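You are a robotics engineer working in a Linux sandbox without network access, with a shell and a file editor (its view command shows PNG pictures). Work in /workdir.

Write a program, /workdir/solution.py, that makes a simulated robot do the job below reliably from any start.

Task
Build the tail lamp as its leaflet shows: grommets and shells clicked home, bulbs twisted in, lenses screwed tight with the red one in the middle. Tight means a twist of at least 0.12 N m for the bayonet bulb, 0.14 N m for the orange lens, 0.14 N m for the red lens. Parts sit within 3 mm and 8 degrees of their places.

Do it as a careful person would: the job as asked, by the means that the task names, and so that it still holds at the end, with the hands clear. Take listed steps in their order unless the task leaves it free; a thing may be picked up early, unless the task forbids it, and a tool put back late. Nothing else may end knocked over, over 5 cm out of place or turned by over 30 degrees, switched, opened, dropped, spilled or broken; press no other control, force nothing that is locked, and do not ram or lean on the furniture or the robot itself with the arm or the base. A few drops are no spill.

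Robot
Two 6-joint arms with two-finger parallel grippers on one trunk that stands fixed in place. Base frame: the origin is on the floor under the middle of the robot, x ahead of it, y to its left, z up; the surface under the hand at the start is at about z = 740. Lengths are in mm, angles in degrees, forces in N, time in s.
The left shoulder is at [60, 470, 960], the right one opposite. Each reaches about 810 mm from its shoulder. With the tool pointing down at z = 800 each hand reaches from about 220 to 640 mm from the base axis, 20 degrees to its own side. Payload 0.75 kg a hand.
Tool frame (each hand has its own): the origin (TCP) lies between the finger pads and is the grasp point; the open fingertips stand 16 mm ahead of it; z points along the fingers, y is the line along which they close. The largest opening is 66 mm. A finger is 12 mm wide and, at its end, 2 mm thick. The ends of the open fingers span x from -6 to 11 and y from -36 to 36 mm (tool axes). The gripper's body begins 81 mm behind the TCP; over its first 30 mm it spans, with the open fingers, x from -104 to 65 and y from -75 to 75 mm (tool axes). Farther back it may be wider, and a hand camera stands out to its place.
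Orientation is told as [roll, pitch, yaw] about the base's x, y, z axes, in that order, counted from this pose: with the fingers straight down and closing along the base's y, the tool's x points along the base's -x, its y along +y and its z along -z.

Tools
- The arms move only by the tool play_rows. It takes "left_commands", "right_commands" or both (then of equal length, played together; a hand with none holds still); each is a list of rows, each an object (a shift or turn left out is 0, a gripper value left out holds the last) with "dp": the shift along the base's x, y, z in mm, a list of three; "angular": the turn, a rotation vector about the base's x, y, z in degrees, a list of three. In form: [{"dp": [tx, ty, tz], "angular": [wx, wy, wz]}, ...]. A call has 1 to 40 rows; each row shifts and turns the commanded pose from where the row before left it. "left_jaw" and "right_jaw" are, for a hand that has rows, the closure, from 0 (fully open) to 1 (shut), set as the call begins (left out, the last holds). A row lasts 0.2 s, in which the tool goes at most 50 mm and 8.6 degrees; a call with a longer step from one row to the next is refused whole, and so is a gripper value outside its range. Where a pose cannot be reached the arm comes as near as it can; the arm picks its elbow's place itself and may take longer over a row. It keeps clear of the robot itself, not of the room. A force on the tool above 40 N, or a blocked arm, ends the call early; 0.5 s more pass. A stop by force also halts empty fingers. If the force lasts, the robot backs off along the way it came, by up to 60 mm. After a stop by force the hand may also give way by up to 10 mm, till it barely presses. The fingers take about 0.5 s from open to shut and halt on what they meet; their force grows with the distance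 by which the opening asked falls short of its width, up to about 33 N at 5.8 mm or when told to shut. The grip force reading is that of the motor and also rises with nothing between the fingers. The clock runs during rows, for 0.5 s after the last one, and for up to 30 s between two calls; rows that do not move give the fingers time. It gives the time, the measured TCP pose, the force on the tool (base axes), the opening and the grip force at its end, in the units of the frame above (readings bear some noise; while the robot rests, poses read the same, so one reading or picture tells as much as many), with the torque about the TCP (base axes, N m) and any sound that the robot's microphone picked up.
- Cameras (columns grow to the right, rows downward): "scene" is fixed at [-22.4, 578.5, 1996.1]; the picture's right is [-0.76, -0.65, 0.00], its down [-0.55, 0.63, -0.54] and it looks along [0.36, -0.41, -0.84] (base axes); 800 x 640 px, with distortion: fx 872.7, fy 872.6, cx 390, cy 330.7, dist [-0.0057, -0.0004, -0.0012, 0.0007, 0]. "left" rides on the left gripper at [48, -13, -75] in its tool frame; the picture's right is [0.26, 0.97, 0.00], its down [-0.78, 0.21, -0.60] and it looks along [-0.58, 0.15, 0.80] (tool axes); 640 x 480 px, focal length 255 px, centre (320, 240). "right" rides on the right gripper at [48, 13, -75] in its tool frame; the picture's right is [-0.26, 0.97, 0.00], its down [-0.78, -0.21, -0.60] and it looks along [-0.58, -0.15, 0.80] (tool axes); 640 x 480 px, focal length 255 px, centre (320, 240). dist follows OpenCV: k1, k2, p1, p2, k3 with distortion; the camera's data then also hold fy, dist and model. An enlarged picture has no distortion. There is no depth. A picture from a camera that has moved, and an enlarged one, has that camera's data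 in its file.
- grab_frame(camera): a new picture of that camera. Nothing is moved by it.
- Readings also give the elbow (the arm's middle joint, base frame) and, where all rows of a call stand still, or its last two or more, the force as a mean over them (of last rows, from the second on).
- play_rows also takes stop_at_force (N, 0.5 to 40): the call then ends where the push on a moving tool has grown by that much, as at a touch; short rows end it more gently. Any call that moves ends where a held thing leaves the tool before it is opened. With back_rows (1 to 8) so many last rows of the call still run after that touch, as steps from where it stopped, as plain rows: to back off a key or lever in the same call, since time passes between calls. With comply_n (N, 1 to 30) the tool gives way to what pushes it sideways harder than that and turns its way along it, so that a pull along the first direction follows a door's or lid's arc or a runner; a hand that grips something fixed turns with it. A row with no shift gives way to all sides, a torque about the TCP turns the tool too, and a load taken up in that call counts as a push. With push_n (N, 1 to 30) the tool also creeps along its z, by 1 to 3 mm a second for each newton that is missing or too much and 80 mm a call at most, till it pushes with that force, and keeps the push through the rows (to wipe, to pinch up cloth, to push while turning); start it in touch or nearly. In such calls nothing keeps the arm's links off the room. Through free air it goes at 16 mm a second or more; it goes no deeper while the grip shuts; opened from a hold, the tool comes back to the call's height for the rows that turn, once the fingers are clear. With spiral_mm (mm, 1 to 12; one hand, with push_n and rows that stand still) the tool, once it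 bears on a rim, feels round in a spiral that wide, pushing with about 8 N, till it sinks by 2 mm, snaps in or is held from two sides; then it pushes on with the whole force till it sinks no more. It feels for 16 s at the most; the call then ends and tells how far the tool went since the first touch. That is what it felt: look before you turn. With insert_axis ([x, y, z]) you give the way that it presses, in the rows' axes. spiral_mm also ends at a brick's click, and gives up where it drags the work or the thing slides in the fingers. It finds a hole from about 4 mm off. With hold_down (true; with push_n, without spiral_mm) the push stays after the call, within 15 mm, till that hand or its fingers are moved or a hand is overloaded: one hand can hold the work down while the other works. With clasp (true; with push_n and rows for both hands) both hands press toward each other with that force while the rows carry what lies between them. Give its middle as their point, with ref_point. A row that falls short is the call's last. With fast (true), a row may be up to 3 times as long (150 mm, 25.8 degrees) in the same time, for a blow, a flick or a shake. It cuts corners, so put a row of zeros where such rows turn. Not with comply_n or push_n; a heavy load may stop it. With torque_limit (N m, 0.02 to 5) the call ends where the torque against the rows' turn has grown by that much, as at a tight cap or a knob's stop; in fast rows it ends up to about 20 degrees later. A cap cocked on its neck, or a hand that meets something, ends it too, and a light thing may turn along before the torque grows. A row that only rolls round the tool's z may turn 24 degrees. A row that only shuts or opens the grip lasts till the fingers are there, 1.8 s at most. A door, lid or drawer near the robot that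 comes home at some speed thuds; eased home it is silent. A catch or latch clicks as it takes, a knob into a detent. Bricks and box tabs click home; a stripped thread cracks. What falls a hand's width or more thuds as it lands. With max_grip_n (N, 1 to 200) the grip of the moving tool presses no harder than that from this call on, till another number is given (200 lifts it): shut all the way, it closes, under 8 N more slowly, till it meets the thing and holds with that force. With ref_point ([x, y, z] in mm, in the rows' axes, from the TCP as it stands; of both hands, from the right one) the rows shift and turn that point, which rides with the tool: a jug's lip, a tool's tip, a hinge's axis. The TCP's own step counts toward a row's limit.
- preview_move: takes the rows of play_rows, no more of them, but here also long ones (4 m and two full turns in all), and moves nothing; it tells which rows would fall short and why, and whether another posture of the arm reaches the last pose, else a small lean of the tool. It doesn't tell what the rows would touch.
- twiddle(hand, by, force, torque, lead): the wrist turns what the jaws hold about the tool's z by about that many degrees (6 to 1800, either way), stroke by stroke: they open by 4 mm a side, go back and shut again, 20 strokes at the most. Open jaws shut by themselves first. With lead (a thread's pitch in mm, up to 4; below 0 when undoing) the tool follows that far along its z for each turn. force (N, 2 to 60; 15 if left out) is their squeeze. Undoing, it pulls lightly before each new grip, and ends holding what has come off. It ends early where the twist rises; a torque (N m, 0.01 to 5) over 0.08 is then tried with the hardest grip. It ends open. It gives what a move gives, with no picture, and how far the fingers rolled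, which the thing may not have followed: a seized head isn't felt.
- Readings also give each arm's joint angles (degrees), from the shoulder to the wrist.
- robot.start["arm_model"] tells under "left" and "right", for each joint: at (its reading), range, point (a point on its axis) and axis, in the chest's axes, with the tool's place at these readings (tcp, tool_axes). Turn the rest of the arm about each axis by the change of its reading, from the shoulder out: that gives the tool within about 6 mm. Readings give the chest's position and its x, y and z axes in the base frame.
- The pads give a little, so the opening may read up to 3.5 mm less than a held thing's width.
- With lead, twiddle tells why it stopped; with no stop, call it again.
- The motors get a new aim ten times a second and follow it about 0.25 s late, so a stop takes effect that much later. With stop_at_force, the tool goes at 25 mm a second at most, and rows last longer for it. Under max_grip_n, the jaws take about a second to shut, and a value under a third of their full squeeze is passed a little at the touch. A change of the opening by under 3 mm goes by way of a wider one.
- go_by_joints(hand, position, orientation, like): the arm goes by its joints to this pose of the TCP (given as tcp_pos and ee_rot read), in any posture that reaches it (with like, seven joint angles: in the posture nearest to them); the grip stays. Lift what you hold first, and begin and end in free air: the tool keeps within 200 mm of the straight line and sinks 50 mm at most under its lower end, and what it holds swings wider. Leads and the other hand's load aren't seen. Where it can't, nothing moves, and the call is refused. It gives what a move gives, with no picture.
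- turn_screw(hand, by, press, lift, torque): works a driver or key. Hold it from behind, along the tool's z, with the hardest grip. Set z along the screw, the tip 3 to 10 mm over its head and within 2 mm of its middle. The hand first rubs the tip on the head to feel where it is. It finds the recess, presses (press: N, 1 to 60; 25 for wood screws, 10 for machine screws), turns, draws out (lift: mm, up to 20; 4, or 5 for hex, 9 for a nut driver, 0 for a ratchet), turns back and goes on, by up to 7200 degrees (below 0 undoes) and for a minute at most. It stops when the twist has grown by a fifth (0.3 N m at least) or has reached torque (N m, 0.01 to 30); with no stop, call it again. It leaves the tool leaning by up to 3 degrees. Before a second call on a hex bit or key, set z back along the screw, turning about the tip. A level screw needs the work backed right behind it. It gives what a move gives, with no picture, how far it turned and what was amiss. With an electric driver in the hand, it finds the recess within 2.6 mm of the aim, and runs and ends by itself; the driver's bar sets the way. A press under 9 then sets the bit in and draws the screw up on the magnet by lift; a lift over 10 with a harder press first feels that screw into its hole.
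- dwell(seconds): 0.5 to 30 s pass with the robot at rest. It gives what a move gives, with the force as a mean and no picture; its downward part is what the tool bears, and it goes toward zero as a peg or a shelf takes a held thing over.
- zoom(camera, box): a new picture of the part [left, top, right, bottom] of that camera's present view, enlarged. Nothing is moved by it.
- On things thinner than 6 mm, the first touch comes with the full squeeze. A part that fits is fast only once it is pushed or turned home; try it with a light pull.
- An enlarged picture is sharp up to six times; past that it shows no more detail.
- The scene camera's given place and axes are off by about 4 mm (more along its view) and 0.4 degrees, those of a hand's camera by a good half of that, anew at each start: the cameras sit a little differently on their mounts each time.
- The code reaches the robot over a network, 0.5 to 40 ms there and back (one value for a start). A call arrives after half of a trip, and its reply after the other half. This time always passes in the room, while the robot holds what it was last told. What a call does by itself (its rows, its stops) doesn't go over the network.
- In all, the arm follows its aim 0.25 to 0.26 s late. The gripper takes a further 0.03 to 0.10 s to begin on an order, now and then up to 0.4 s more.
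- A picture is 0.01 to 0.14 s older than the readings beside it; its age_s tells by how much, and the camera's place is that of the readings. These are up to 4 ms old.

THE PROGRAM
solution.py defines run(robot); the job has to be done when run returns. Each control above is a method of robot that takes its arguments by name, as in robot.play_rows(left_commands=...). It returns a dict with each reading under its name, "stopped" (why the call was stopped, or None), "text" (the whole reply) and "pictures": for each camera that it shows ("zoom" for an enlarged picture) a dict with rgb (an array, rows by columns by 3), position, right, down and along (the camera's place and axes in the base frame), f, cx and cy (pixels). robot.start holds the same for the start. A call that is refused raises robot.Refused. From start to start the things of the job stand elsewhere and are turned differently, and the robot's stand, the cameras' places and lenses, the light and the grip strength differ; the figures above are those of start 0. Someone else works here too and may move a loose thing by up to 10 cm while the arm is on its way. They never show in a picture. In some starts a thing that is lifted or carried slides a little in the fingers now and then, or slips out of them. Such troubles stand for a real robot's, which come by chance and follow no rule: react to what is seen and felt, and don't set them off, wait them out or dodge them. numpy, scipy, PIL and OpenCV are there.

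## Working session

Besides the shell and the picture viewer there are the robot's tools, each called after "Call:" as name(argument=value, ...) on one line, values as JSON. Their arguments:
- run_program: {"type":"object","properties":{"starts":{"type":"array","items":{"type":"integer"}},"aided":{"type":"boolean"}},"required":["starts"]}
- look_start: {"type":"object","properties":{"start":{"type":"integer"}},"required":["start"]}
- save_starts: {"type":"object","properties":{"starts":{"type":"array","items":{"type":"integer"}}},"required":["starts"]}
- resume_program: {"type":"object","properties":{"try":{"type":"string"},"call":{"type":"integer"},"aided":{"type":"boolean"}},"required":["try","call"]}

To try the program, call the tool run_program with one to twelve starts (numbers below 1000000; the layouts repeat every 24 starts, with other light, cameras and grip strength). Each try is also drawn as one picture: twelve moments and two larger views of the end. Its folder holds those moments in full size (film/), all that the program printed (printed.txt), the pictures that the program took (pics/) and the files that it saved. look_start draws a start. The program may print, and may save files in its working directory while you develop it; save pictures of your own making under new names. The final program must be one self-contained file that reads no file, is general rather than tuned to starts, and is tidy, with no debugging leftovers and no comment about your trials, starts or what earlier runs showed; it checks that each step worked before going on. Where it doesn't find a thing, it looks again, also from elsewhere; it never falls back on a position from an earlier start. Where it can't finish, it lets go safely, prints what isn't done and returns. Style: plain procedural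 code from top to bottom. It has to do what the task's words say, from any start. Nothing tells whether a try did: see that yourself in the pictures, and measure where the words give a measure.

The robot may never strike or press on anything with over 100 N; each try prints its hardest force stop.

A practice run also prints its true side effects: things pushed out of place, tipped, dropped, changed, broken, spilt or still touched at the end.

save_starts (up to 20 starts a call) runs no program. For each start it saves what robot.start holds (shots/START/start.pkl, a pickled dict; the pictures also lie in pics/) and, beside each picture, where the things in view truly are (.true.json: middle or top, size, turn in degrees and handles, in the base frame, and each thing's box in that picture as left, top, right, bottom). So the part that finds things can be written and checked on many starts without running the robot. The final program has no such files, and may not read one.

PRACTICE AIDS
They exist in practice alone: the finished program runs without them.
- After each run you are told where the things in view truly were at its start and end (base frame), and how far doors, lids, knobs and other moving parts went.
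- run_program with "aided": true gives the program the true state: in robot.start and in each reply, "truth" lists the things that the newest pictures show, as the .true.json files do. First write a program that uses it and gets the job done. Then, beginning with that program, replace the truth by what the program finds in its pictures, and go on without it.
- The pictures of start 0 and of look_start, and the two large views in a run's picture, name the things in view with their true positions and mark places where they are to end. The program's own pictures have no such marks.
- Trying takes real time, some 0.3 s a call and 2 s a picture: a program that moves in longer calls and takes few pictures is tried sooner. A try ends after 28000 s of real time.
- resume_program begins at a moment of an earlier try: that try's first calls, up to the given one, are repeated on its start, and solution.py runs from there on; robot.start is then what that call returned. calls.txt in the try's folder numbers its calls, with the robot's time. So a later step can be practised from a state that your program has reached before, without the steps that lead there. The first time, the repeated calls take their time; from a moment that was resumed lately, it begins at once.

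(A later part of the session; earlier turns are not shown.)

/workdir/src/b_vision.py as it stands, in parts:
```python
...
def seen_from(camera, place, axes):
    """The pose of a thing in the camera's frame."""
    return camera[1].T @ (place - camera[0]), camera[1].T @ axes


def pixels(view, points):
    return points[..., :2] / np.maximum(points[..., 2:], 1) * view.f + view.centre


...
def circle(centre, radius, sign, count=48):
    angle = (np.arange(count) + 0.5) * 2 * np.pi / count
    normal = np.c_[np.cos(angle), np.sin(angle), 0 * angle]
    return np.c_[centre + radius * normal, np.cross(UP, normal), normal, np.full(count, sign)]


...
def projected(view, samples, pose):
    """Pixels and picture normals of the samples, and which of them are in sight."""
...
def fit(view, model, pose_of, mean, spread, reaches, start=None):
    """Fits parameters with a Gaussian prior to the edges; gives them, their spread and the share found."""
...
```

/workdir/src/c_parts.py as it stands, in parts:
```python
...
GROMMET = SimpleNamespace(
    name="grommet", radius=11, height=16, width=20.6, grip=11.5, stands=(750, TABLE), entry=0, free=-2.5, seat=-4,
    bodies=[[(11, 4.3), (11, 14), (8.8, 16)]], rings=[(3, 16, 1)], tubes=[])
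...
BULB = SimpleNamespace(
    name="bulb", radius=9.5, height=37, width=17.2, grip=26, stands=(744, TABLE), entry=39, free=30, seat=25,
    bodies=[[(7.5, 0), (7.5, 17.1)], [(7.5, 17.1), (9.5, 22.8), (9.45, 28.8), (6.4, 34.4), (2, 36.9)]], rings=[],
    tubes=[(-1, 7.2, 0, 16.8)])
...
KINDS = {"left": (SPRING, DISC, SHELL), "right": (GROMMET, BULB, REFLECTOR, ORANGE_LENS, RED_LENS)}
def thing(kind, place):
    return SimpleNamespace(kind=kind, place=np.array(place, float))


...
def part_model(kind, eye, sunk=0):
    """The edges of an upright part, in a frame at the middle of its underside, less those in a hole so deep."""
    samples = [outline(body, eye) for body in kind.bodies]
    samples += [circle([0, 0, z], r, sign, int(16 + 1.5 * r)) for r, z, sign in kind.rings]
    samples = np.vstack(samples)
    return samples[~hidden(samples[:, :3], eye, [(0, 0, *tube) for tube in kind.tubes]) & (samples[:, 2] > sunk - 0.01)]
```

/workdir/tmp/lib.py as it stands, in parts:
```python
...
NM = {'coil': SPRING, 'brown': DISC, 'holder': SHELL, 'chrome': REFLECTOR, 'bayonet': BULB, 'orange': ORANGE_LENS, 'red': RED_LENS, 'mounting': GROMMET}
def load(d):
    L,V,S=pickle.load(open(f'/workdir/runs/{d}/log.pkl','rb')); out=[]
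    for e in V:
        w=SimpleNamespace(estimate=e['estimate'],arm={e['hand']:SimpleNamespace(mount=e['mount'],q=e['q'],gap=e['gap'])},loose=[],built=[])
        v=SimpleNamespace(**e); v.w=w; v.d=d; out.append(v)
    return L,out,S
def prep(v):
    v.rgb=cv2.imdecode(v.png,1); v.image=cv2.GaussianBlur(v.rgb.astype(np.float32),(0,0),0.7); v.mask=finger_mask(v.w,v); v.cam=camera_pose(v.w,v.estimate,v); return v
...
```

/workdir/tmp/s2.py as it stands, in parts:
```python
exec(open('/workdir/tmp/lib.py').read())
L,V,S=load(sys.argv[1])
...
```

View /workdir/tmp/a.png

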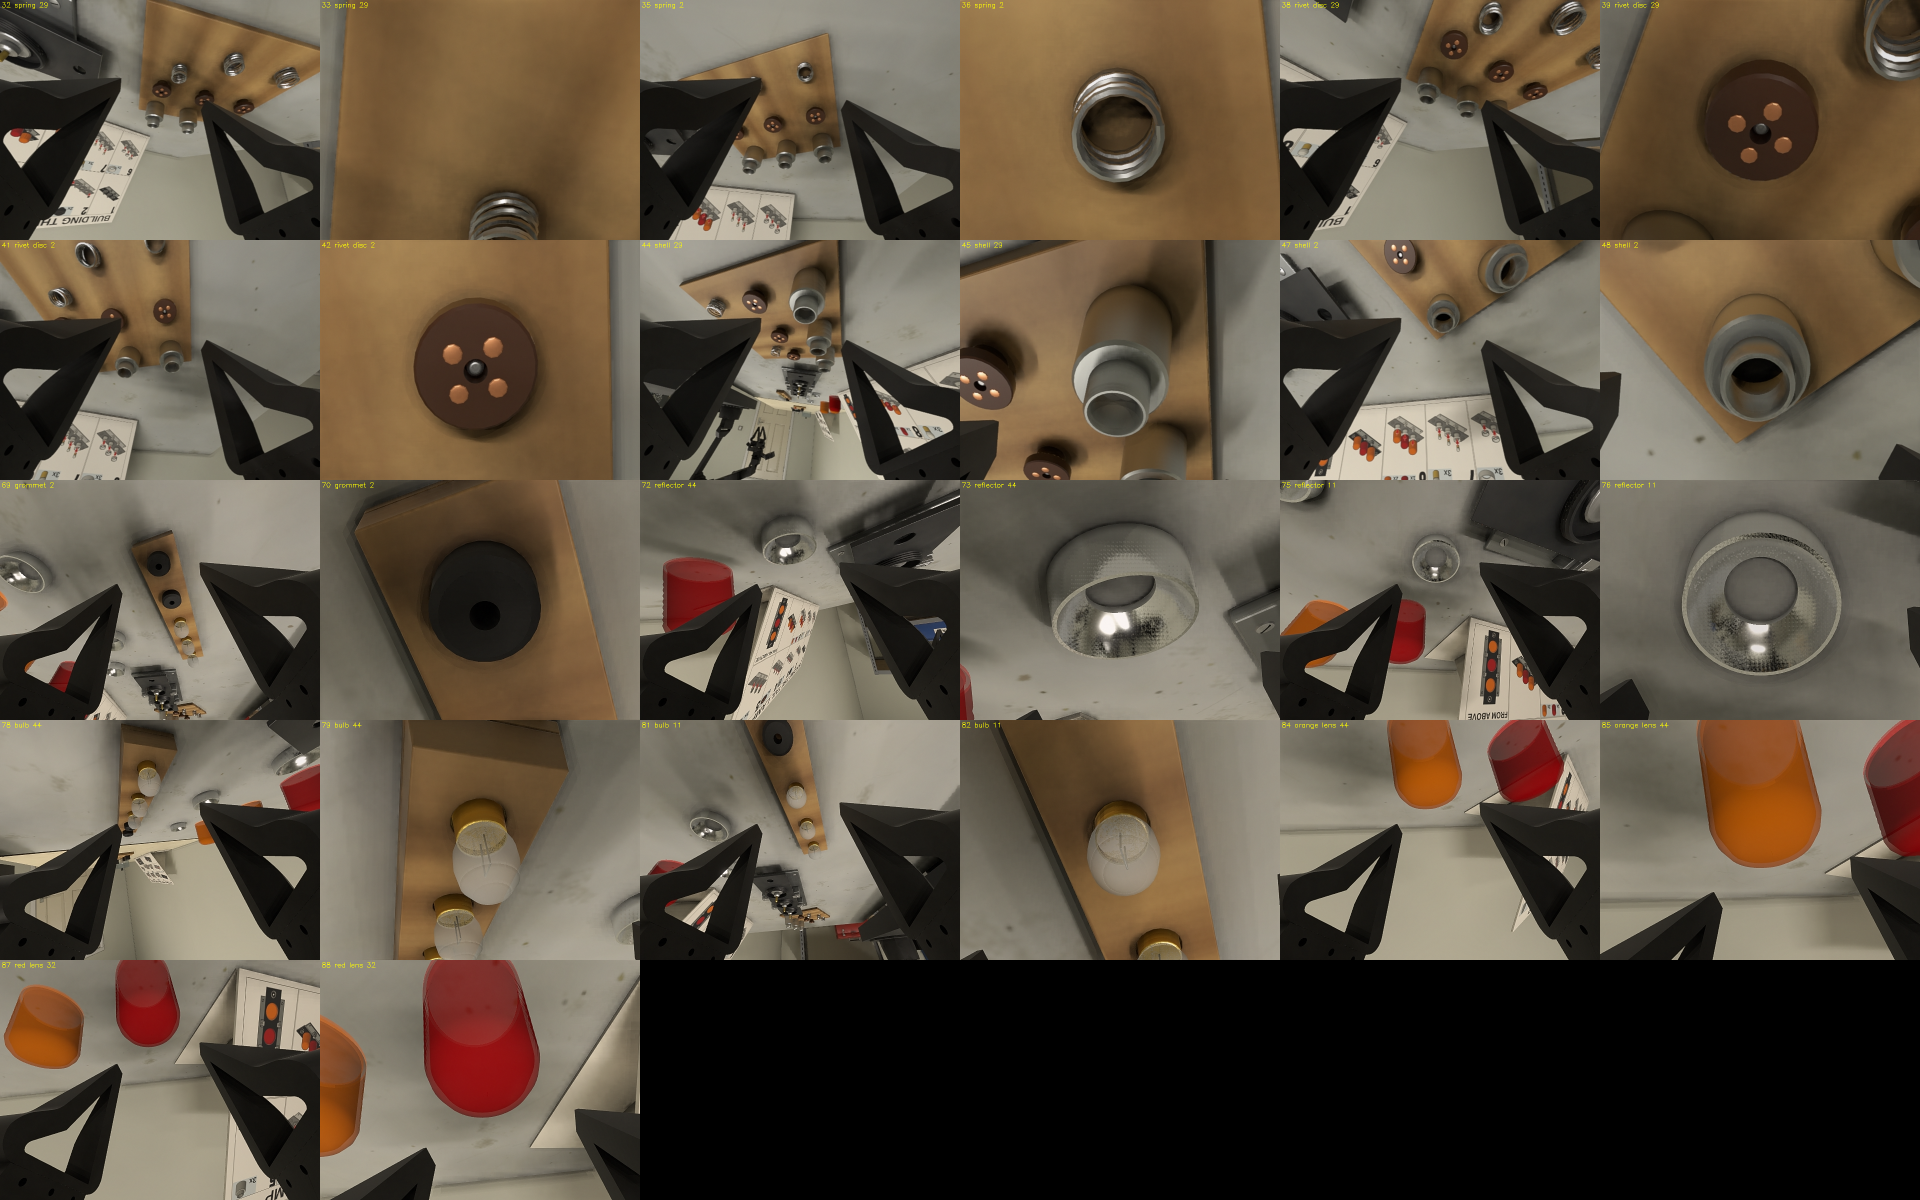

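```bash
cd /workdir && cat > tmp/det0.py <<'EOF'
exec(open('/workdir/tmp/lib.py').read())
def edge_field(view, blur=0.8):
    image = cv2.GaussianBlur(np.sqrt(view.image + 4), (0, 0), blur)
    gx, gy = cv2.Sobel(image, -1, 1, 0) / 8, cv2.Sobel(image, -1, 0, 1) / 8
    field = np.dstack([(gx * gx - gy * gy).sum(2), 2 * (gx * gy).sum(2)]) / ((gx * gx + gy * gy).sum(2, keepdims=True) + 0.04)
    return cv2.GaussianBlur(field * ~view.mask[..., None], (0, 0), blur)
def match(view, field, samples, pose, shifts):
    at, normal, _ = projected(view, samples, pose)
    doubled = np.c_[normal[:, 0] ** 2 - normal[:, 1] ** 2, 2 * normal.prod(1)]
    at = pixels(view, shifts[:, None] + (samples[:, :3] @ pose[1].T + pose[0]))
    return (cv2.remap(field, at.astype(np.float32), None, cv2.INTER_LINEAR) * doubled).sum(2).mean(1)
def sunk(kind, z): return 10 if kind is BULB and z == kind.stands[0] else 0
def candidates(view, field, kind):
    camera = view.cam; grid = np.mgrid[-15.2:16:1.6, -15.2:16:1.6, 0:1].reshape(3, -1).T; out = []
    for x in np.arange(200, 860, 32.):
        for y in np.arange(-560, 561, 32.):
            place = np.array([x, y, kind.stands[0]]); pose = seen_from(camera, place, np.eye(3))
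            at = pixels(view, pose[0])
            if np.linalg.norm(pose[0]) > 400 or pose[0][2] < 40 or (abs(at - [320, 240]) > [350, 270]).any(): continue
            s = match(view, field, part_model(kind, camera[0] - place, sunk(kind, place[2])), pose, grid @ camera[1])
            if s.max() > 0.2: out.append((s.max(), place + grid[s.argmax()]))
    return out
def colour(view, kind, place):
    pose = seen_from(view.cam, place, np.eye(3))
    r, z = kind.radius * 0.75, kind.height * (0.75 if kind.height > 30 else 0.9)
    pts = np.vstack([circle([0, 0, z], r * k, 0, 16)[:, :3] for k in (0.6, 1)])
    at = pixels(view, pts @ pose[1].T + pose[0])
    return np.median(cv2.remap(view.image, at[None].astype(np.float32), None, cv2.INTER_LINEAR, borderMode=cv2.BORDER_REPLICATE)[0], axis=0)
def white(view):
    px = view.image[::6, ::6][~view.mask[::6, ::6]]
    px = px[(px.min(1) > 0.62 * px.max(1)) & (px.max(1) > 55)]
    return np.median(px, axis=0)
rows = []
for d in sorted(glob.glob('runs/023_*')):
    d = d[5:]; L, V, S = load(d); T = []; t0 = time.time()
    for v in V:
        for t in v.truth:
            k = NM.get(t['name'].split()[0])
            if k and not any(np.linalg.norm(u.place[:2] - t['centre'][:2]) < 3 and u.kind is k for u in T): T.append(thing(k, np.r_[t['centre'][:2], k.stands[0]]))
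    B = sorted([t.place for t in T if t.kind is BULB], key=lambda p: -p[1]); dd = B[-1] - B[0]; dd *= 45 / np.linalg.norm(dd)
    for i in range(2, 5):
        p = B[0] + i * dd
        if not any(np.linalg.norm(u.place[:2] - p[:2]) < 9 for u in T): T.append(thing(BULB if i < 3 else GROMMET, np.r_[p[:2], 744 if i < 3 else 750]))
    for v in V:
        if v.tag is None or (v.tag[0] == 'hover' and v.box is not None): continue
        prep(v); F = edge_field(v); wh = white(v)
        for kind in KINDS[v.hand]:
            C = sorted(candidates(v, F, kind), key=lambda c: -c[0]); K = []
            for s, p in C:
                if any(np.linalg.norm(p - q) < kind.radius for q in K): continue
                K.append(p)
                x, sp, found = fit(v, lambda eye: part_model(kind, eye, sunk(kind, p[2])), lambda x: seen_from(v.cam, np.r_[x, p[2]], np.eye(3)), p[:2], np.eye(2) * 4, (3, 2, 2))
                p = np.r_[x, p[2]]; pose = seen_from(v.cam, p, np.eye(3)); sm = part_model(kind, v.cam[0] - p, sunk(kind, p[2]))
                s2 = match(v, F, sm, pose, np.zeros((1, 3)))[0]; vis = projected(v, sm, pose)[2].mean()
                near = min(T, key=lambda u: np.linalg.norm(u.place[:2] - x) + 6 * (u.kind is not kind)); e = x - near.place[:2]
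                rows.append(dict(d=d, n=v.n, tag=v.tag[0], kind=kind.name, s=s, s2=s2, found=found, vis=vis, p=p, e=e, near=near.kind.name, col=colour(v, kind, p) / wh, dist=np.linalg.norm(pose[0]), steep=(v.cam[0][2] - p[2]) / np.linalg.norm(pose[0]), wh=wh))
            for u in T:
                if u.kind is kind and not any(np.linalg.norm(u.place - q) < 7 for q in K):
                    pose = seen_from(v.cam, u.place, np.eye(3)); sm = part_model(kind, v.cam[0] - u.place, sunk(kind, u.place[2])); vis = projected(v, sm, pose)[2].mean()
                    if vis > 0.8 and np.linalg.norm(pose[0]) < 380: rows.append(dict(d=d, n=v.n, tag=v.tag[0], kind=kind.name, s=0, s2=0, found=0, vis=vis, p=u.place, e=np.zeros(2), near=kind.name, col=colour(v, kind, u.place) / wh, dist=np.linalg.norm(pose[0]), steep=(v.cam[0][2] - u.place[2]) / np.linalg.norm(pose[0]), wh=wh))
        del v.image, v.rgb, v.mask
    print(d, len(rows), time.time() - t0, flush=True)
pickle.dump(rows, open('tmp/rows.pkl', 'wb'))
EOF
OMP_NUM_THREADS=1 python3 tmp/det0.py
```

```text
023_start1 1286 36.11336946487427
023_start10 2777 39.335538387298584
023_start11 4085 37.74260187149048
023_start12 5463 38.690810680389404
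023_start15 6715 36.93908190727234
023_start16 8312 41.2102575302124
023_start18 9544 37.243714332580566
023_start2 10878 36.87425899505615
023_start5 12295 38.578269720077515
023_start6 13825 39.43200063705444
023_start7 15233 37.94165849685669
023_start8 16653 39.51413035392761
```

```bash
cd /workdir && cat > tmp/det1.py <<'EOF'
import pickle,numpy as np,cv2
np.set_printoptions(precision=2,suppress=True,linewidth=200)
R=pickle.load(open('tmp/rows.pkl','rb'))
kinds=['spring','rivet disc','shell','grommet','bulb','reflector','orange lens','red lens']
ims=[]
for k in kinds:
    r=[x for x in R if x['kind']==k]
    tr=[x for x in r if x['near']==k and np.linalg.norm(x['e'])<7]
    fa=[x for x in r if not(x['near']==k and np.linalg.norm(x['e'])<7) and not (abs(x['p'][0]-495)<60 and abs(x['p'][1]-25)<160)]
    g=[x for x in tr if x['vis']>0.85]
    print(k,len(tr),len(g),len(fa),'true s2 pct',np.percentile([x['s2'] for x in g],[1,5,20,50,95]),'false',np.sort([x['s2'] for x in fa])[-8:], 'err',np.percentile([np.linalg.norm(x['e']) for x in g],[50,90,99]))
    C=np.array([x['col'] for x in g if x['s2']>0.3]); f=lambda C:np.c_[C.mean(1),np.log(C[:,0]/C[:,1]),np.log(C[:,1]/C[:,2])]
    print('   col',np.percentile(f(C),[0,2,50,98,100],axis=0).T.round(2).tolist())
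    for mode in (0,1):
        im=np.full((300,300,3),255,np.uint8)
        for xs,c in((fa,(0,0,255)),(g,(0,160,0))):
            for x in xs:
                if mode==0: cv2.circle(im,(int(x['s2']*300),int(300-x['found']*290)),1,c,-1)
                elif x['s2']>0.3:
                    a=f(x['col'][None])[0]; cv2.circle(im,(int(a[0]*180),int(260-a[1]*120)),1,c,-1)
        cv2.putText(im,k,(3,14),0,0.5,(0,0,0),1); cv2.rectangle(im,(0,0),(299,299),(0,0,0)); ims.append(im)
cv2.imwrite('tmp/a.png',np.vstack([np.hstack(ims[i:i+4]) for i in range(0,16,4)]))
EOF
python3 tmp/det1.py
```

```text
spring 222 195 2100 true s2 pct [0.   0.4  0.57 0.66 0.75] false [0.78 0.78 0.79 0.79 0.8  0.81 0.81 0.84] err [1.32 2.8  6.2 ]
   col [[0.33, 0.34, 0.48, 0.82, 0.9], [0.02, 0.03, 0.09, 0.18, 0.21], [-0.0, 0.01, 0.09, 0.25, 0.33]]
rivet disc 280 229 1812 true s2 pct [0.   0.5  0.61 0.68 0.78] false [0.61 0.62 0.62 0.63 0.63 0.63 0.64 0.66] err [1.31 2.62 4.54]
   col [[0.26, 0.28, 0.38, 0.71, 0.83], [0.12, 0.14, 0.35, 0.43, 0.44], [-0.0, 0.01, 0.2, 0.3, 0.32]]
shell 292 250 586 true s2 pct [0.43 0.54 0.6  0.67 0.79] false [0.5  0.5  0.5  0.5  0.5  0.5  0.51 0.52] err [1.4  2.82 4.44]
   col [[0.28, 0.42, 0.54, 0.74, 0.98], [-0.04, -0.03, 0.02, 0.1, 0.16], [-0.02, -0.01, 0.06, 0.15, 0.17]]
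grommet 147 109 2496 true s2 pct [0.   0.   0.89 0.92 0.93] false [0.63 0.63 0.64 0.66 0.67 0.67 0.68 0.68] err [1.44 2.86 4.04]
   col [[0.17, 0.2, 0.31, 0.4, 0.41], [-0.02, -0.0, 0.01, 0.03, 0.04], [-0.04, -0.04, -0.01, 0.02, 0.06]]
bulb 194 174 2154 true s2 pct [0.   0.3  0.5  0.63 0.77] false [0.66 0.66 0.66 0.67 0.67 0.67 0.68 0.69] err [1.27 3.1  5.2 ]
   col [[0.78, 0.83, 1.03, 1.15, 1.18], [-0.01, -0.0, 0.04, 0.08, 0.09], [-0.03, -0.01, 0.05, 0.16, 0.23]]
reflector 296 212 1304 true s2 pct [0.   0.4  0.51 0.61 0.73] false [0.56 0.56 0.57 0.57 0.57 0.58 0.59 0.6 ] err [1.34 4.43 6.07]
   col [[0.44, 0.54, 0.67, 0.86, 1.03], [-0.02, -0.02, -0.0, 0.01, 0.01], [-0.04, -0.02, 0.01, 0.05, 0.06]]
orange lens 108 56 1102 true s2 pct [0.   0.52 0.84 0.94 0.95] false [0.96 0.96 0.96 0.96 0.96 0.96 0.96 0.97] err [1.17 3.48 5.89]
   col [[0.57, 0.57, 0.63, 0.66, 0.67], [0.62, 0.62, 0.65, 0.66, 0.67], [1.07, 1.23, 1.65, 1.92, 1.96]]
red lens 105 52 1105 true s2 pct [0.   0.36 0.87 0.95 0.96] false [0.95 0.95 0.95 0.95 0.95 0.96 0.96 0.96] err [1.21 2.87 5.75]
   col [[0.35, 0.36, 0.41, 0.45, 0.46], [1.33, 1.41, 1.85, 2.08, 2.24], [-0.21, -0.21, -0.14, -0.01, -0.01]]
```

View /workdir/tmp/a.png

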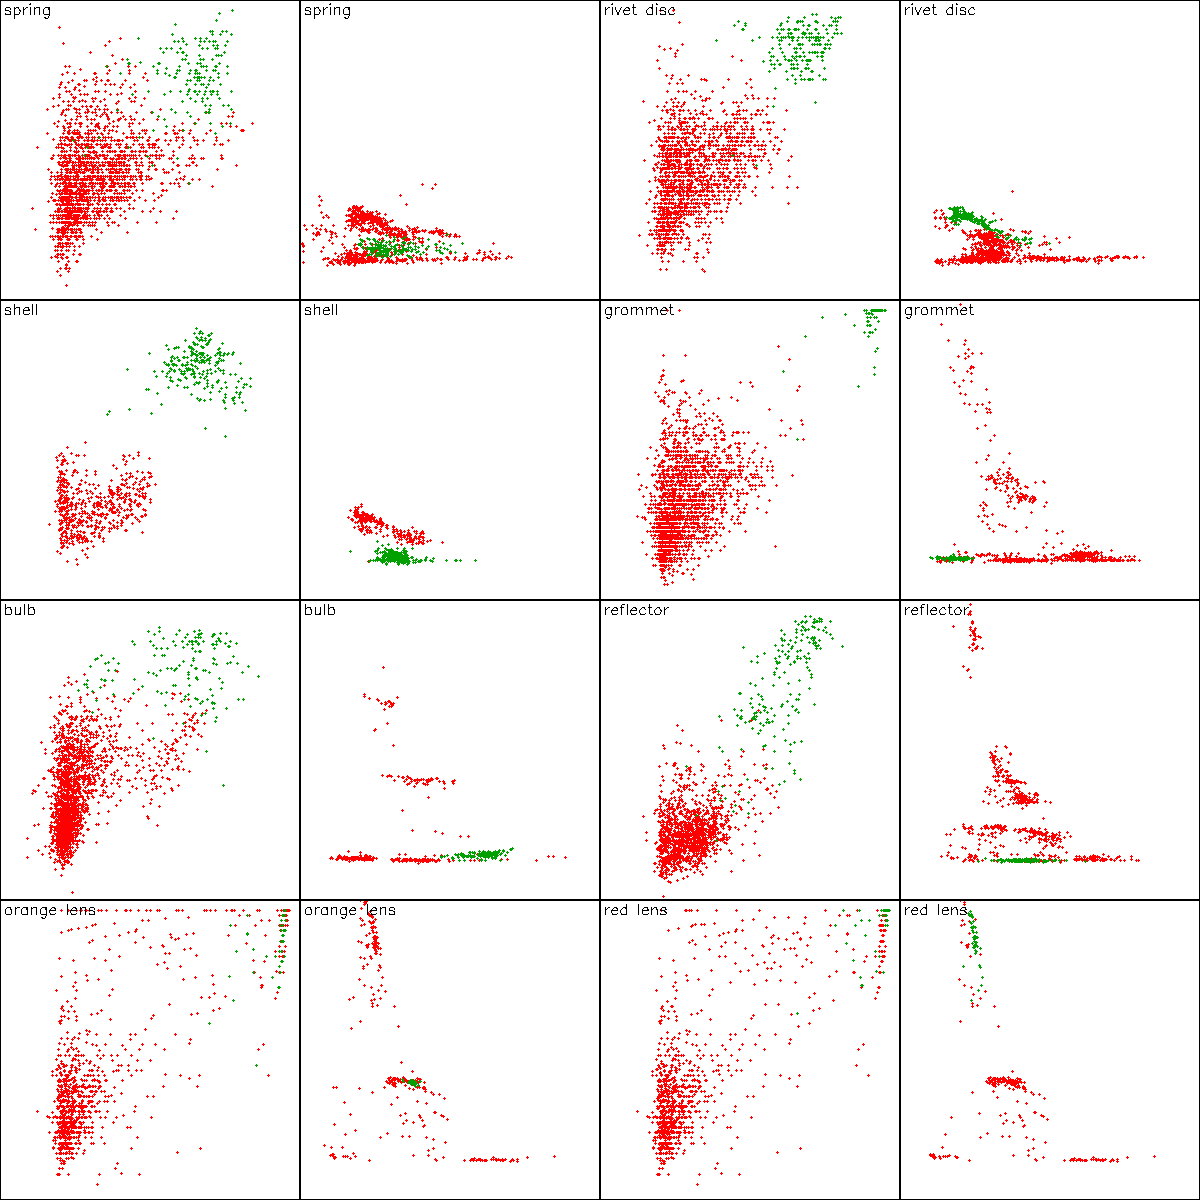

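```bash
cd /workdir && cat src/x3.py src/x4.py src/xu.py src/xr.py; cat tmp/fake.py; cat tmp/plan.py
```

```text
# name, radius, bottom at start, grip height, entry, seat, clear
K = dict(spring=('coil spring', 8.7, 748, 9.5, 12, 3.7, 32), disc=('brown rivet', 13, 756, 3.5, 26, 17.7, 34), shell=('holder shell', 15.5, 748, 18, 24, 0, 34),
         reflector=('chrome refl', 21.5, 740, 10, 40, 27, 48), bulb=('bayonet', 9.5, 744, 25, 40, 26, 52), lens=('orange lens', 28.5, 740, 38, 8.5, 0, 76), grommet=('mounting', 12.5, 751.5, 11, 0, -8, 20))
def least_tilt(w, hand, point):
    for tilt in range(0, 56, 2):
        q = joints_for(w, hand, point, attitude(bearing(hand, point), tilt))
        if q[1] < 66 and q[2] > (42 if tilt < 36 else 32): break
    return tilt
def heading_for(w, hand, point, tilt):
    for swing in range(0, 80, 5):
        hd = bearing(hand, point) - SIDE[hand] * swing
        if joints_for(w, hand, point, attitude(hd, tilt))[4] > 24: break
    return hd
def P(*a, **k): print(*a, file=OUT, flush=True, **k)
def state(w, hand, tip, ref):
    a = w.arm[hand]; s = [l for l in w.reply['text'].split('\n') if 'sound' in l or 'hear' in l]
    return '[%d] %s F%s gap %.1f %s' % (w.robot.n, (tip_place(w, hand, tip) - ref).round(1), a.force.round(), a.gap, s or '')
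def side_view(w, point, half=45):
    p = w.robot.start['pictures']['scene']; c = camera_axes(p).T @ (point - p['position']); u = c[:2] / c[2] * p['f'] + [p['cx'], p['cy']]; k = half * p['f'] / c[2]
    w.robot.zoom(camera='scene', box=[int(u[0] - k * 1.25), int(u[1] - k), int(u[0] + k * 1.25), int(u[1] + k)])
def push(w, hand, force, tip, rows=4):
    arm = w.arm[hand]; J = jacobian(lambda q: tip_place(w, hand, tip, q), arm.q)
    d = -force * J[2] * 57.3 / 1000 / STIFFNESS; aim = inverse(hand, *arm.aim)
    return send(w, hand, aim + np.outer(np.arange(1, rows + 1) / rows, d))
def truth(w, hand, name):
    r = w.robot.grab_frame(camera=hand); T = [t for t in r['truth'] if t['name'].startswith(name)]
    if name == 'mounting' and not T:
        B = sorted([np.array(t['centre']) for t in r['truth'] if t['name'].startswith('bayo')], key=lambda m: -m[1]); return [B[0] + (B[-1] - B[0]) * 3 / (len(B) - 1)]
    return sorted([np.array(t['centre'], float) for t in T], key=lambda m: np.linalg.norm(m - tip_place(w, hand)))
def do(w, hand, kind, y):
    name, r, z0, g, entry, seat, clear = K[kind]; arm = w.arm[hand]
    over = np.array([430., 300, 930]) if hand == 'left' else np.array([400. if kind in ('bulb', 'grommet') else 540, -230, 930])
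    travel(w, hand, [(over, bearing(hand, over), 25)], **jaw(hand, min(66, 2 * r + 14)))
    xy = truth(w, hand, name)[0][:2]; gp = np.r_[xy, z0 + g]; goal = on_plate(w, 0, y, 0)
    tilt = max(least_tilt(w, hand, gp), least_tilt(w, hand, goal + UP * (seat + g))); hd = heading_for(w, hand, gp, tilt)
    travel(w, hand, [(np.r_[xy, 860], hd, tilt), (np.r_[xy, gp[2] + (45 if kind == 'lens' else 35)], hd, tilt)])
    gp[:2] = truth(w, hand, name)[0][:2]; look(w, hand, [200, 40, 440, 220])
    ok = approach(w, hand, gp, within=.7); P(kind, 'tilt', tilt, 'at part', ok, state(w, hand, PAD, gp), arm.q)
    set_jaw(w, hand, 0, rows=4, max_grip_n=25); P(' shut', state(w, hand, PAD, gp), w.reply[hand + '_grasp_force'])
    tcp, ax = true_pose(w.estimate, hand, arm.q); tip = ax.T @ (gp - g * UP - tcp); tip[1] = 0
    side_view(w, gp)
    travel(w, hand, [(np.r_[gp[:2], 830 if kind != 'lens' else 850], hd, tilt)], tip, speed=20); look(w, hand, [220, 130, 420, 280])
    hd = heading_for(w, hand, goal + UP * (seat + g), tilt)
    travel(w, hand, [(np.r_[goal[:2], 830 if kind != 'lens' else 850], hd, tilt), (goal + UP * clear, hd, tilt)], tip)
    m = truth(w, hand, name)[0]; look(w, hand, [220, 130, 420, 280]); P(' hover', state(w, hand, tip, goal), 'truth-bottom', m - tip_place(w, hand, tip))
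    ok = approach(w, hand, goal + UP * (entry + 2), tip); P(' entry', ok, state(w, hand, tip, goal))
    for k in range(16):
        e = goal - tip_place(w, hand, tip); nudge(w, hand, np.r_[.5 * e[:2], -2.5], tip); P('   ', state(w, hand, tip, goal))
        if arm.force[2] > 7: break
    if kind in ('shell', 'grommet'):
        for k in range(5):
            push(w, hand, 5, tip); P('  push', state(w, hand, tip, goal))
            if arm.force[2] > 25 or 'click' in w.reply['text']: break
    side_view(w, goal + UP * 25)
    follow(w, hand, [arm.q] * 2); set_jaw(w, hand, min(66, 2 * r + 9), rows=3); P(' open', state(w, hand, tip, goal))
    here = tip_place(w, hand); travel(w, hand, [(here + UP * 45, hd, tilt)], speed=10)
    P(' truth', truth(w, hand, name)[0] - goal); side_view(w, goal + UP * 25)
    travel(w, hand, [(np.r_[here[:2], 890], hd, tilt)])
def job(robot):
    global OUT
    OUT = open('notes.txt', 'w'); w = new_world(robot); y = {347: 82, 373: 0}.get(int(robot.start['left_tcp_pos'][0]), -82)
    park(w, 'left'); calibrate(w, 'right'); park(w, 'right'); calibrate(w, 'left'); P(w.estimate[:16], w.estimate[16:32], w.estimate[32:], sep='\n')
    H = np.eye(36)[[32, 33, 35]]; Kg = w.spread @ H.T @ np.linalg.inv(H @ w.spread @ H.T + np.diag([.1, .1, .01])); w.estimate = w.estimate + Kg @ ([495, 25, 0] - H @ w.estimate); P(w.estimate[:16], w.estimate[16:32], w.estimate[32:], sep='\n')
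    for k in ('spring', 'disc', 'shell'): do(w, 'left', k, y)
    park(w, 'left')
    for k in ('grommet', 'reflector', 'bulb', 'lens'): do(w, 'right', k, -136 if k == 'grommet' else y)
    park(w, 'right')
def shove(w, hand, F, tip, rows=3):
    arm = w.arm[hand]; J = jacobian(lambda q: tip_place(w, hand, tip, q), arm.q)
    d = J.T @ F * 57.3 / 1000 / STIFFNESS; aim = inverse(hand, *arm.aim)
    return send(w, hand, aim + np.outer(np.arange(1, rows + 1) / rows, d))
def job(robot):
    global OUT
    OUT = open('notes.txt', 'w'); w = old_world(robot, '019_start0', 235)
    park(w, 'right')
    hand = 'left'; s = on_plate(w, 0, 0, 0); hd = bearing(hand, s); arm = w.arm[hand]
    travel(w, hand, [(s + UP * 120, hd, 16), (s + UP * 70, hd, 14)], **jaw(hand, 54))
    for F in (rz(hd) @ [0, 1.5, 0], rz(hd) @ [0, -1.5, 0], rz(hd) @ [1.5, 0, 0], [0, 0, 2]):
        approach(w, hand, s + UP * 35); send(w, hand, [inverse(hand, *arm.aim)] * 4, **jaw(hand, 0), max_grip_n=25); P('shut', np.round(F, 1), st2(w, hand, s)); a0 = inverse(hand, *arm.aim)
        for k in range(14):
            shove(w, hand, np.array(F), PAD); P(' ', k + 1, st2(w, hand, s))
            if w.reply.get('heard'): break
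        send(w, hand, [a0] * 2); P(' back', st2(w, hand, s))
        for k in range(10):
            if 'snap' in (w.reply.get('heard') or '') or arm.force[2] > 14: break
            push(w, hand, 3, PAD); P(' push', st2(w, hand, s))
        send(w, hand, [a0] * 2); send(w, hand, [a0] * 3, **jaw(hand, 54)); P(' open', st2(w, hand, s))
        travel(w, hand, [(s + UP * 60, hd, 14)], speed=10)
def P(*a, **k): print(*a, file=OUT, flush=True, **k)
def state(w, hand, tip, ref):
    a = w.arm[hand]; s = [l for l in w.reply['text'].split('\n') if 'sound' in l or 'hear' in l]
    return '[%d] %s F%s gap %.1f %s' % (w.robot.n, (tip_place(w, hand, tip) - ref).round(1), a.force.round(), a.gap, s or '')
def side_view(w, point, half=45):
    p = w.robot.start['pictures']['scene']; c = camera_axes(p).T @ (point - p['position']); u = c[:2] / c[2] * p['f'] + [p['cx'], p['cy']]; k = half * p['f'] / c[2]
    w.robot.zoom(camera='scene', box=[int(u[0] - k * 1.25), int(u[1] - k), int(u[0] + k * 1.25), int(u[1] + k)])
def push(w, hand, force, tip, rows=4):
    arm = w.arm[hand]; J = jacobian(lambda q: tip_place(w, hand, tip, q), arm.q)
    d = -force * J[2] * 57.3 / 1000 / STIFFNESS; aim = inverse(hand, *arm.aim)
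    return send(w, hand, aim + np.outer(np.arange(1, rows + 1) / rows, d))
def old_world(robot, d, call):
    import re
    st, L = pickle.load(open('/workdir/runs/%s/log.pkl' % d, 'rb'))
    w = new_world(SimpleNamespace(start=st)); w.robot = robot; robot.start = st; robot.n = call
    rows = open('/workdir/runs/%s/notes.txt' % d).read().split('\n')[3:6]
    w.estimate = np.array([float(x) for r in rows for x in r.strip('[] ').split()])
    w.spread = w.spread * 0.002
    for n, kw, r in L[:call]:
        note(w, r)
        for h in HANDS:
            a = w.arm[h]
            for row in kw.get(h + '_commands', []): a.aim = (a.aim[0] + row['dp'], turned(row['angular']) @ a.aim[1])
            if r['stopped'] and h + '_commands' in kw: a.aim = a.pose
    for h in HANDS:
        a = w.arm[h]; ax = true_pose(w.estimate, h, a.q)[1]
        a.heading = np.degrees(np.arctan2(-ax[0, 1], ax[1, 1])); a.tilt = np.degrees(np.arctan2(ax[:2, 2] @ [np.cos(np.radians(a.heading)), np.sin(np.radians(a.heading))], -ax[2, 2]))
    return w
def st2(w, hand, ref, tip=PAD):
    a = w.arm[hand]
    return '[%d] %s F%s M%s gap %.1f/%.0f q6 %.1f %s' % (w.robot.n, (tip_place(w, hand, tip) - ref).round(1), a.force.round(), a.moment, a.gap, w.reply[hand + '_grasp_force'], a.q[5], w.reply.get('heard') or '')
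"""A crude stand-in for the robot, for smoke tests: perfect joints and stored pictures."""
import sys,pickle,json,glob,os; sys.path.insert(0,'/workdir'); import solution as S, numpy as np
from scipy.spatial.transform import Rotation
class Fake:
    Refused=type('Refused',(Exception,),{})
    def __init__(s,k):
        s.start=pickle.load(open(f'/workdir/shots/{k}/start.pkl','rb')); s.truth=json.load(open(glob.glob(f'/workdir/shots/{k}/pics/*scene.true.json')[0]))['things']
        s.aim={h:(np.array(s.start[h+'_tcp_pos'])+[0,0,6.5],S.DOWNWARD) for h in S.HANDS}; s.q={h:S.inverse(h,*S.read_pose(s.start,h)) for h in S.HANDS}; s.gap={h:66 for h in S.HANDS}; s.t=0
        s.mount={h:S.new_world(s).arm[h].mount for h in S.HANDS}
    def play_rows(s,**kw):
        r=dict(stopped=None,text='',truth=s.truth)
        for h in S.HANDS:
            for row in kw.get(h+'_commands',[]):
                assert np.linalg.norm(row['dp'])<50 and np.linalg.norm(row['angular'])<8.6
                s.aim[h]=(s.aim[h][0]+row['dp'],S.turned(row['angular'])@s.aim[h][1]); a=S.inverse(h,*s.aim[h]); a=a+S.sag(a); old=s.q[h]; s.q[h]=np.clip(old,a-S.PLAY,a+S.PLAY); s.t+=.2
                assert abs(s.q[h]-old).max()<15,(old,s.q[h])
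            if h+'_jaw' in kw: s.gap[h]=66*(1-kw[h+'_jaw'])
            p,A=S.forward(h,s.q[h]); r.update({h+'_tcp_pos':p,h+'_ee_rot':Rotation.from_matrix(A@S.DOWNWARD.T).as_euler('xyz',degrees=True),h+'_finger_gap':s.gap[h],h+'_contact_force':[0,0,0],h+'_moment':[0,0,0]})
        s.t+=.5; r['time']=s.t; return r
    def grab_frame(s,camera,box=None):
        p,A=S.forward(camera,s.q[camera]); m=s.mount[camera]; C=A@m[1]; d=dict(s.start['pictures'][camera],position=p+A@m[0],right=C[:,0],down=C[:,1],along=C[:,2])
        if box: assert 0<=box[0]<box[2]<=640 and 0<=box[1]<box[3]<=480,box
        return dict(pictures={camera:d,'zoom':d},stopped=None)
    zoom=grab_frame
if __name__=='__main__':
    os.chdir('/workdir/tmp'); S.calibrate=lambda w,h:None; S.run(Fake(int(sys.argv[1]))); print(open('notes.txt').read())
import sys,pickle,json,glob,time
for f in ('a_base','b_vision','c_parts','d_plan'): exec(open(f'/workdir/src/{f}.py').read())
NM={'coil':SPRING,'brown':DISC,'holder':SHELL,'chrome':REFLECTOR,'bayonet':BULB,'orange':ORANGE_LENS,'red':RED_LENS}
def layout(s):
    T=[]
    for f in glob.glob(f'/workdir/shots/{s}/pics/*.true.json'):
        for t in json.load(open(f))['things']:
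            k=NM.get(t['name'].split()[0])
            if k and not any(np.linalg.norm(u.place[:2]-t['centre'][:2])<3 for u in T): T.append(thing(k,np.r_[t['centre'][:2],k.stands[0]]))
    B=sorted([t.place for t in T if t.kind is BULB],key=lambda p:-p[1])
    if len(B)>=2:
        d=(B[1]-B[0]); d*=45/np.linalg.norm(d); T=[t for t in T if t.kind is not BULB]+[thing(BULB if i<3 else GROMMET,np.r_[(B[0]+i*d)[:2],744 if i<3 else 750]) for i in range(5)]
    return T
if __name__=='__main__':
  for s in range(24):
    w=SimpleNamespace(estimate=np.r_[np.zeros(32),495,25,766,0],loose=layout(s),built=[]); out=[]; t0=time.time()
    for hand,kinds,ys in (('right',[GROMMET],[-136]),('left',[SPRING]*3,SOCKETS[::-1]),('left',[DISC]*3,SOCKETS[::-1]),('left',[SHELL]*3,SOCKETS[::-1]),('right',[REFLECTOR]*3,SOCKETS),('right',[BULB]*3,SOCKETS),('right',[ORANGE_LENS,RED_LENS,ORANGE_LENS],SOCKETS)):
        for k,y in zip(kinds,ys):
            g=on_plate(w,0,y,k.seat); c=plan_pick(w,hand,k,g)
            if c:
                p,hd,t=c; gp=p.place+k.grip*UP; h2=best_heading(w,hand,k,g+k.grip*UP,t)[1]; sh=hand_shape(open_gap(k))
                out.append('%d/%d,%d'%(t,min(99,clearance(w,sh,gp,attitude(hd,t))),min(99,clearance(w,sh,g+k.grip*UP,attitude(h2,t))))); w.loose=[u for u in w.loose if u is not p]
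            else: out.append('--' if any(u.kind is k for u in w.loose) else '?')
            w.built.append(thing(k,g))
        out.append('|')
    print(s,' '.join(out),'%.0fs'%(time.time()-t0))
```

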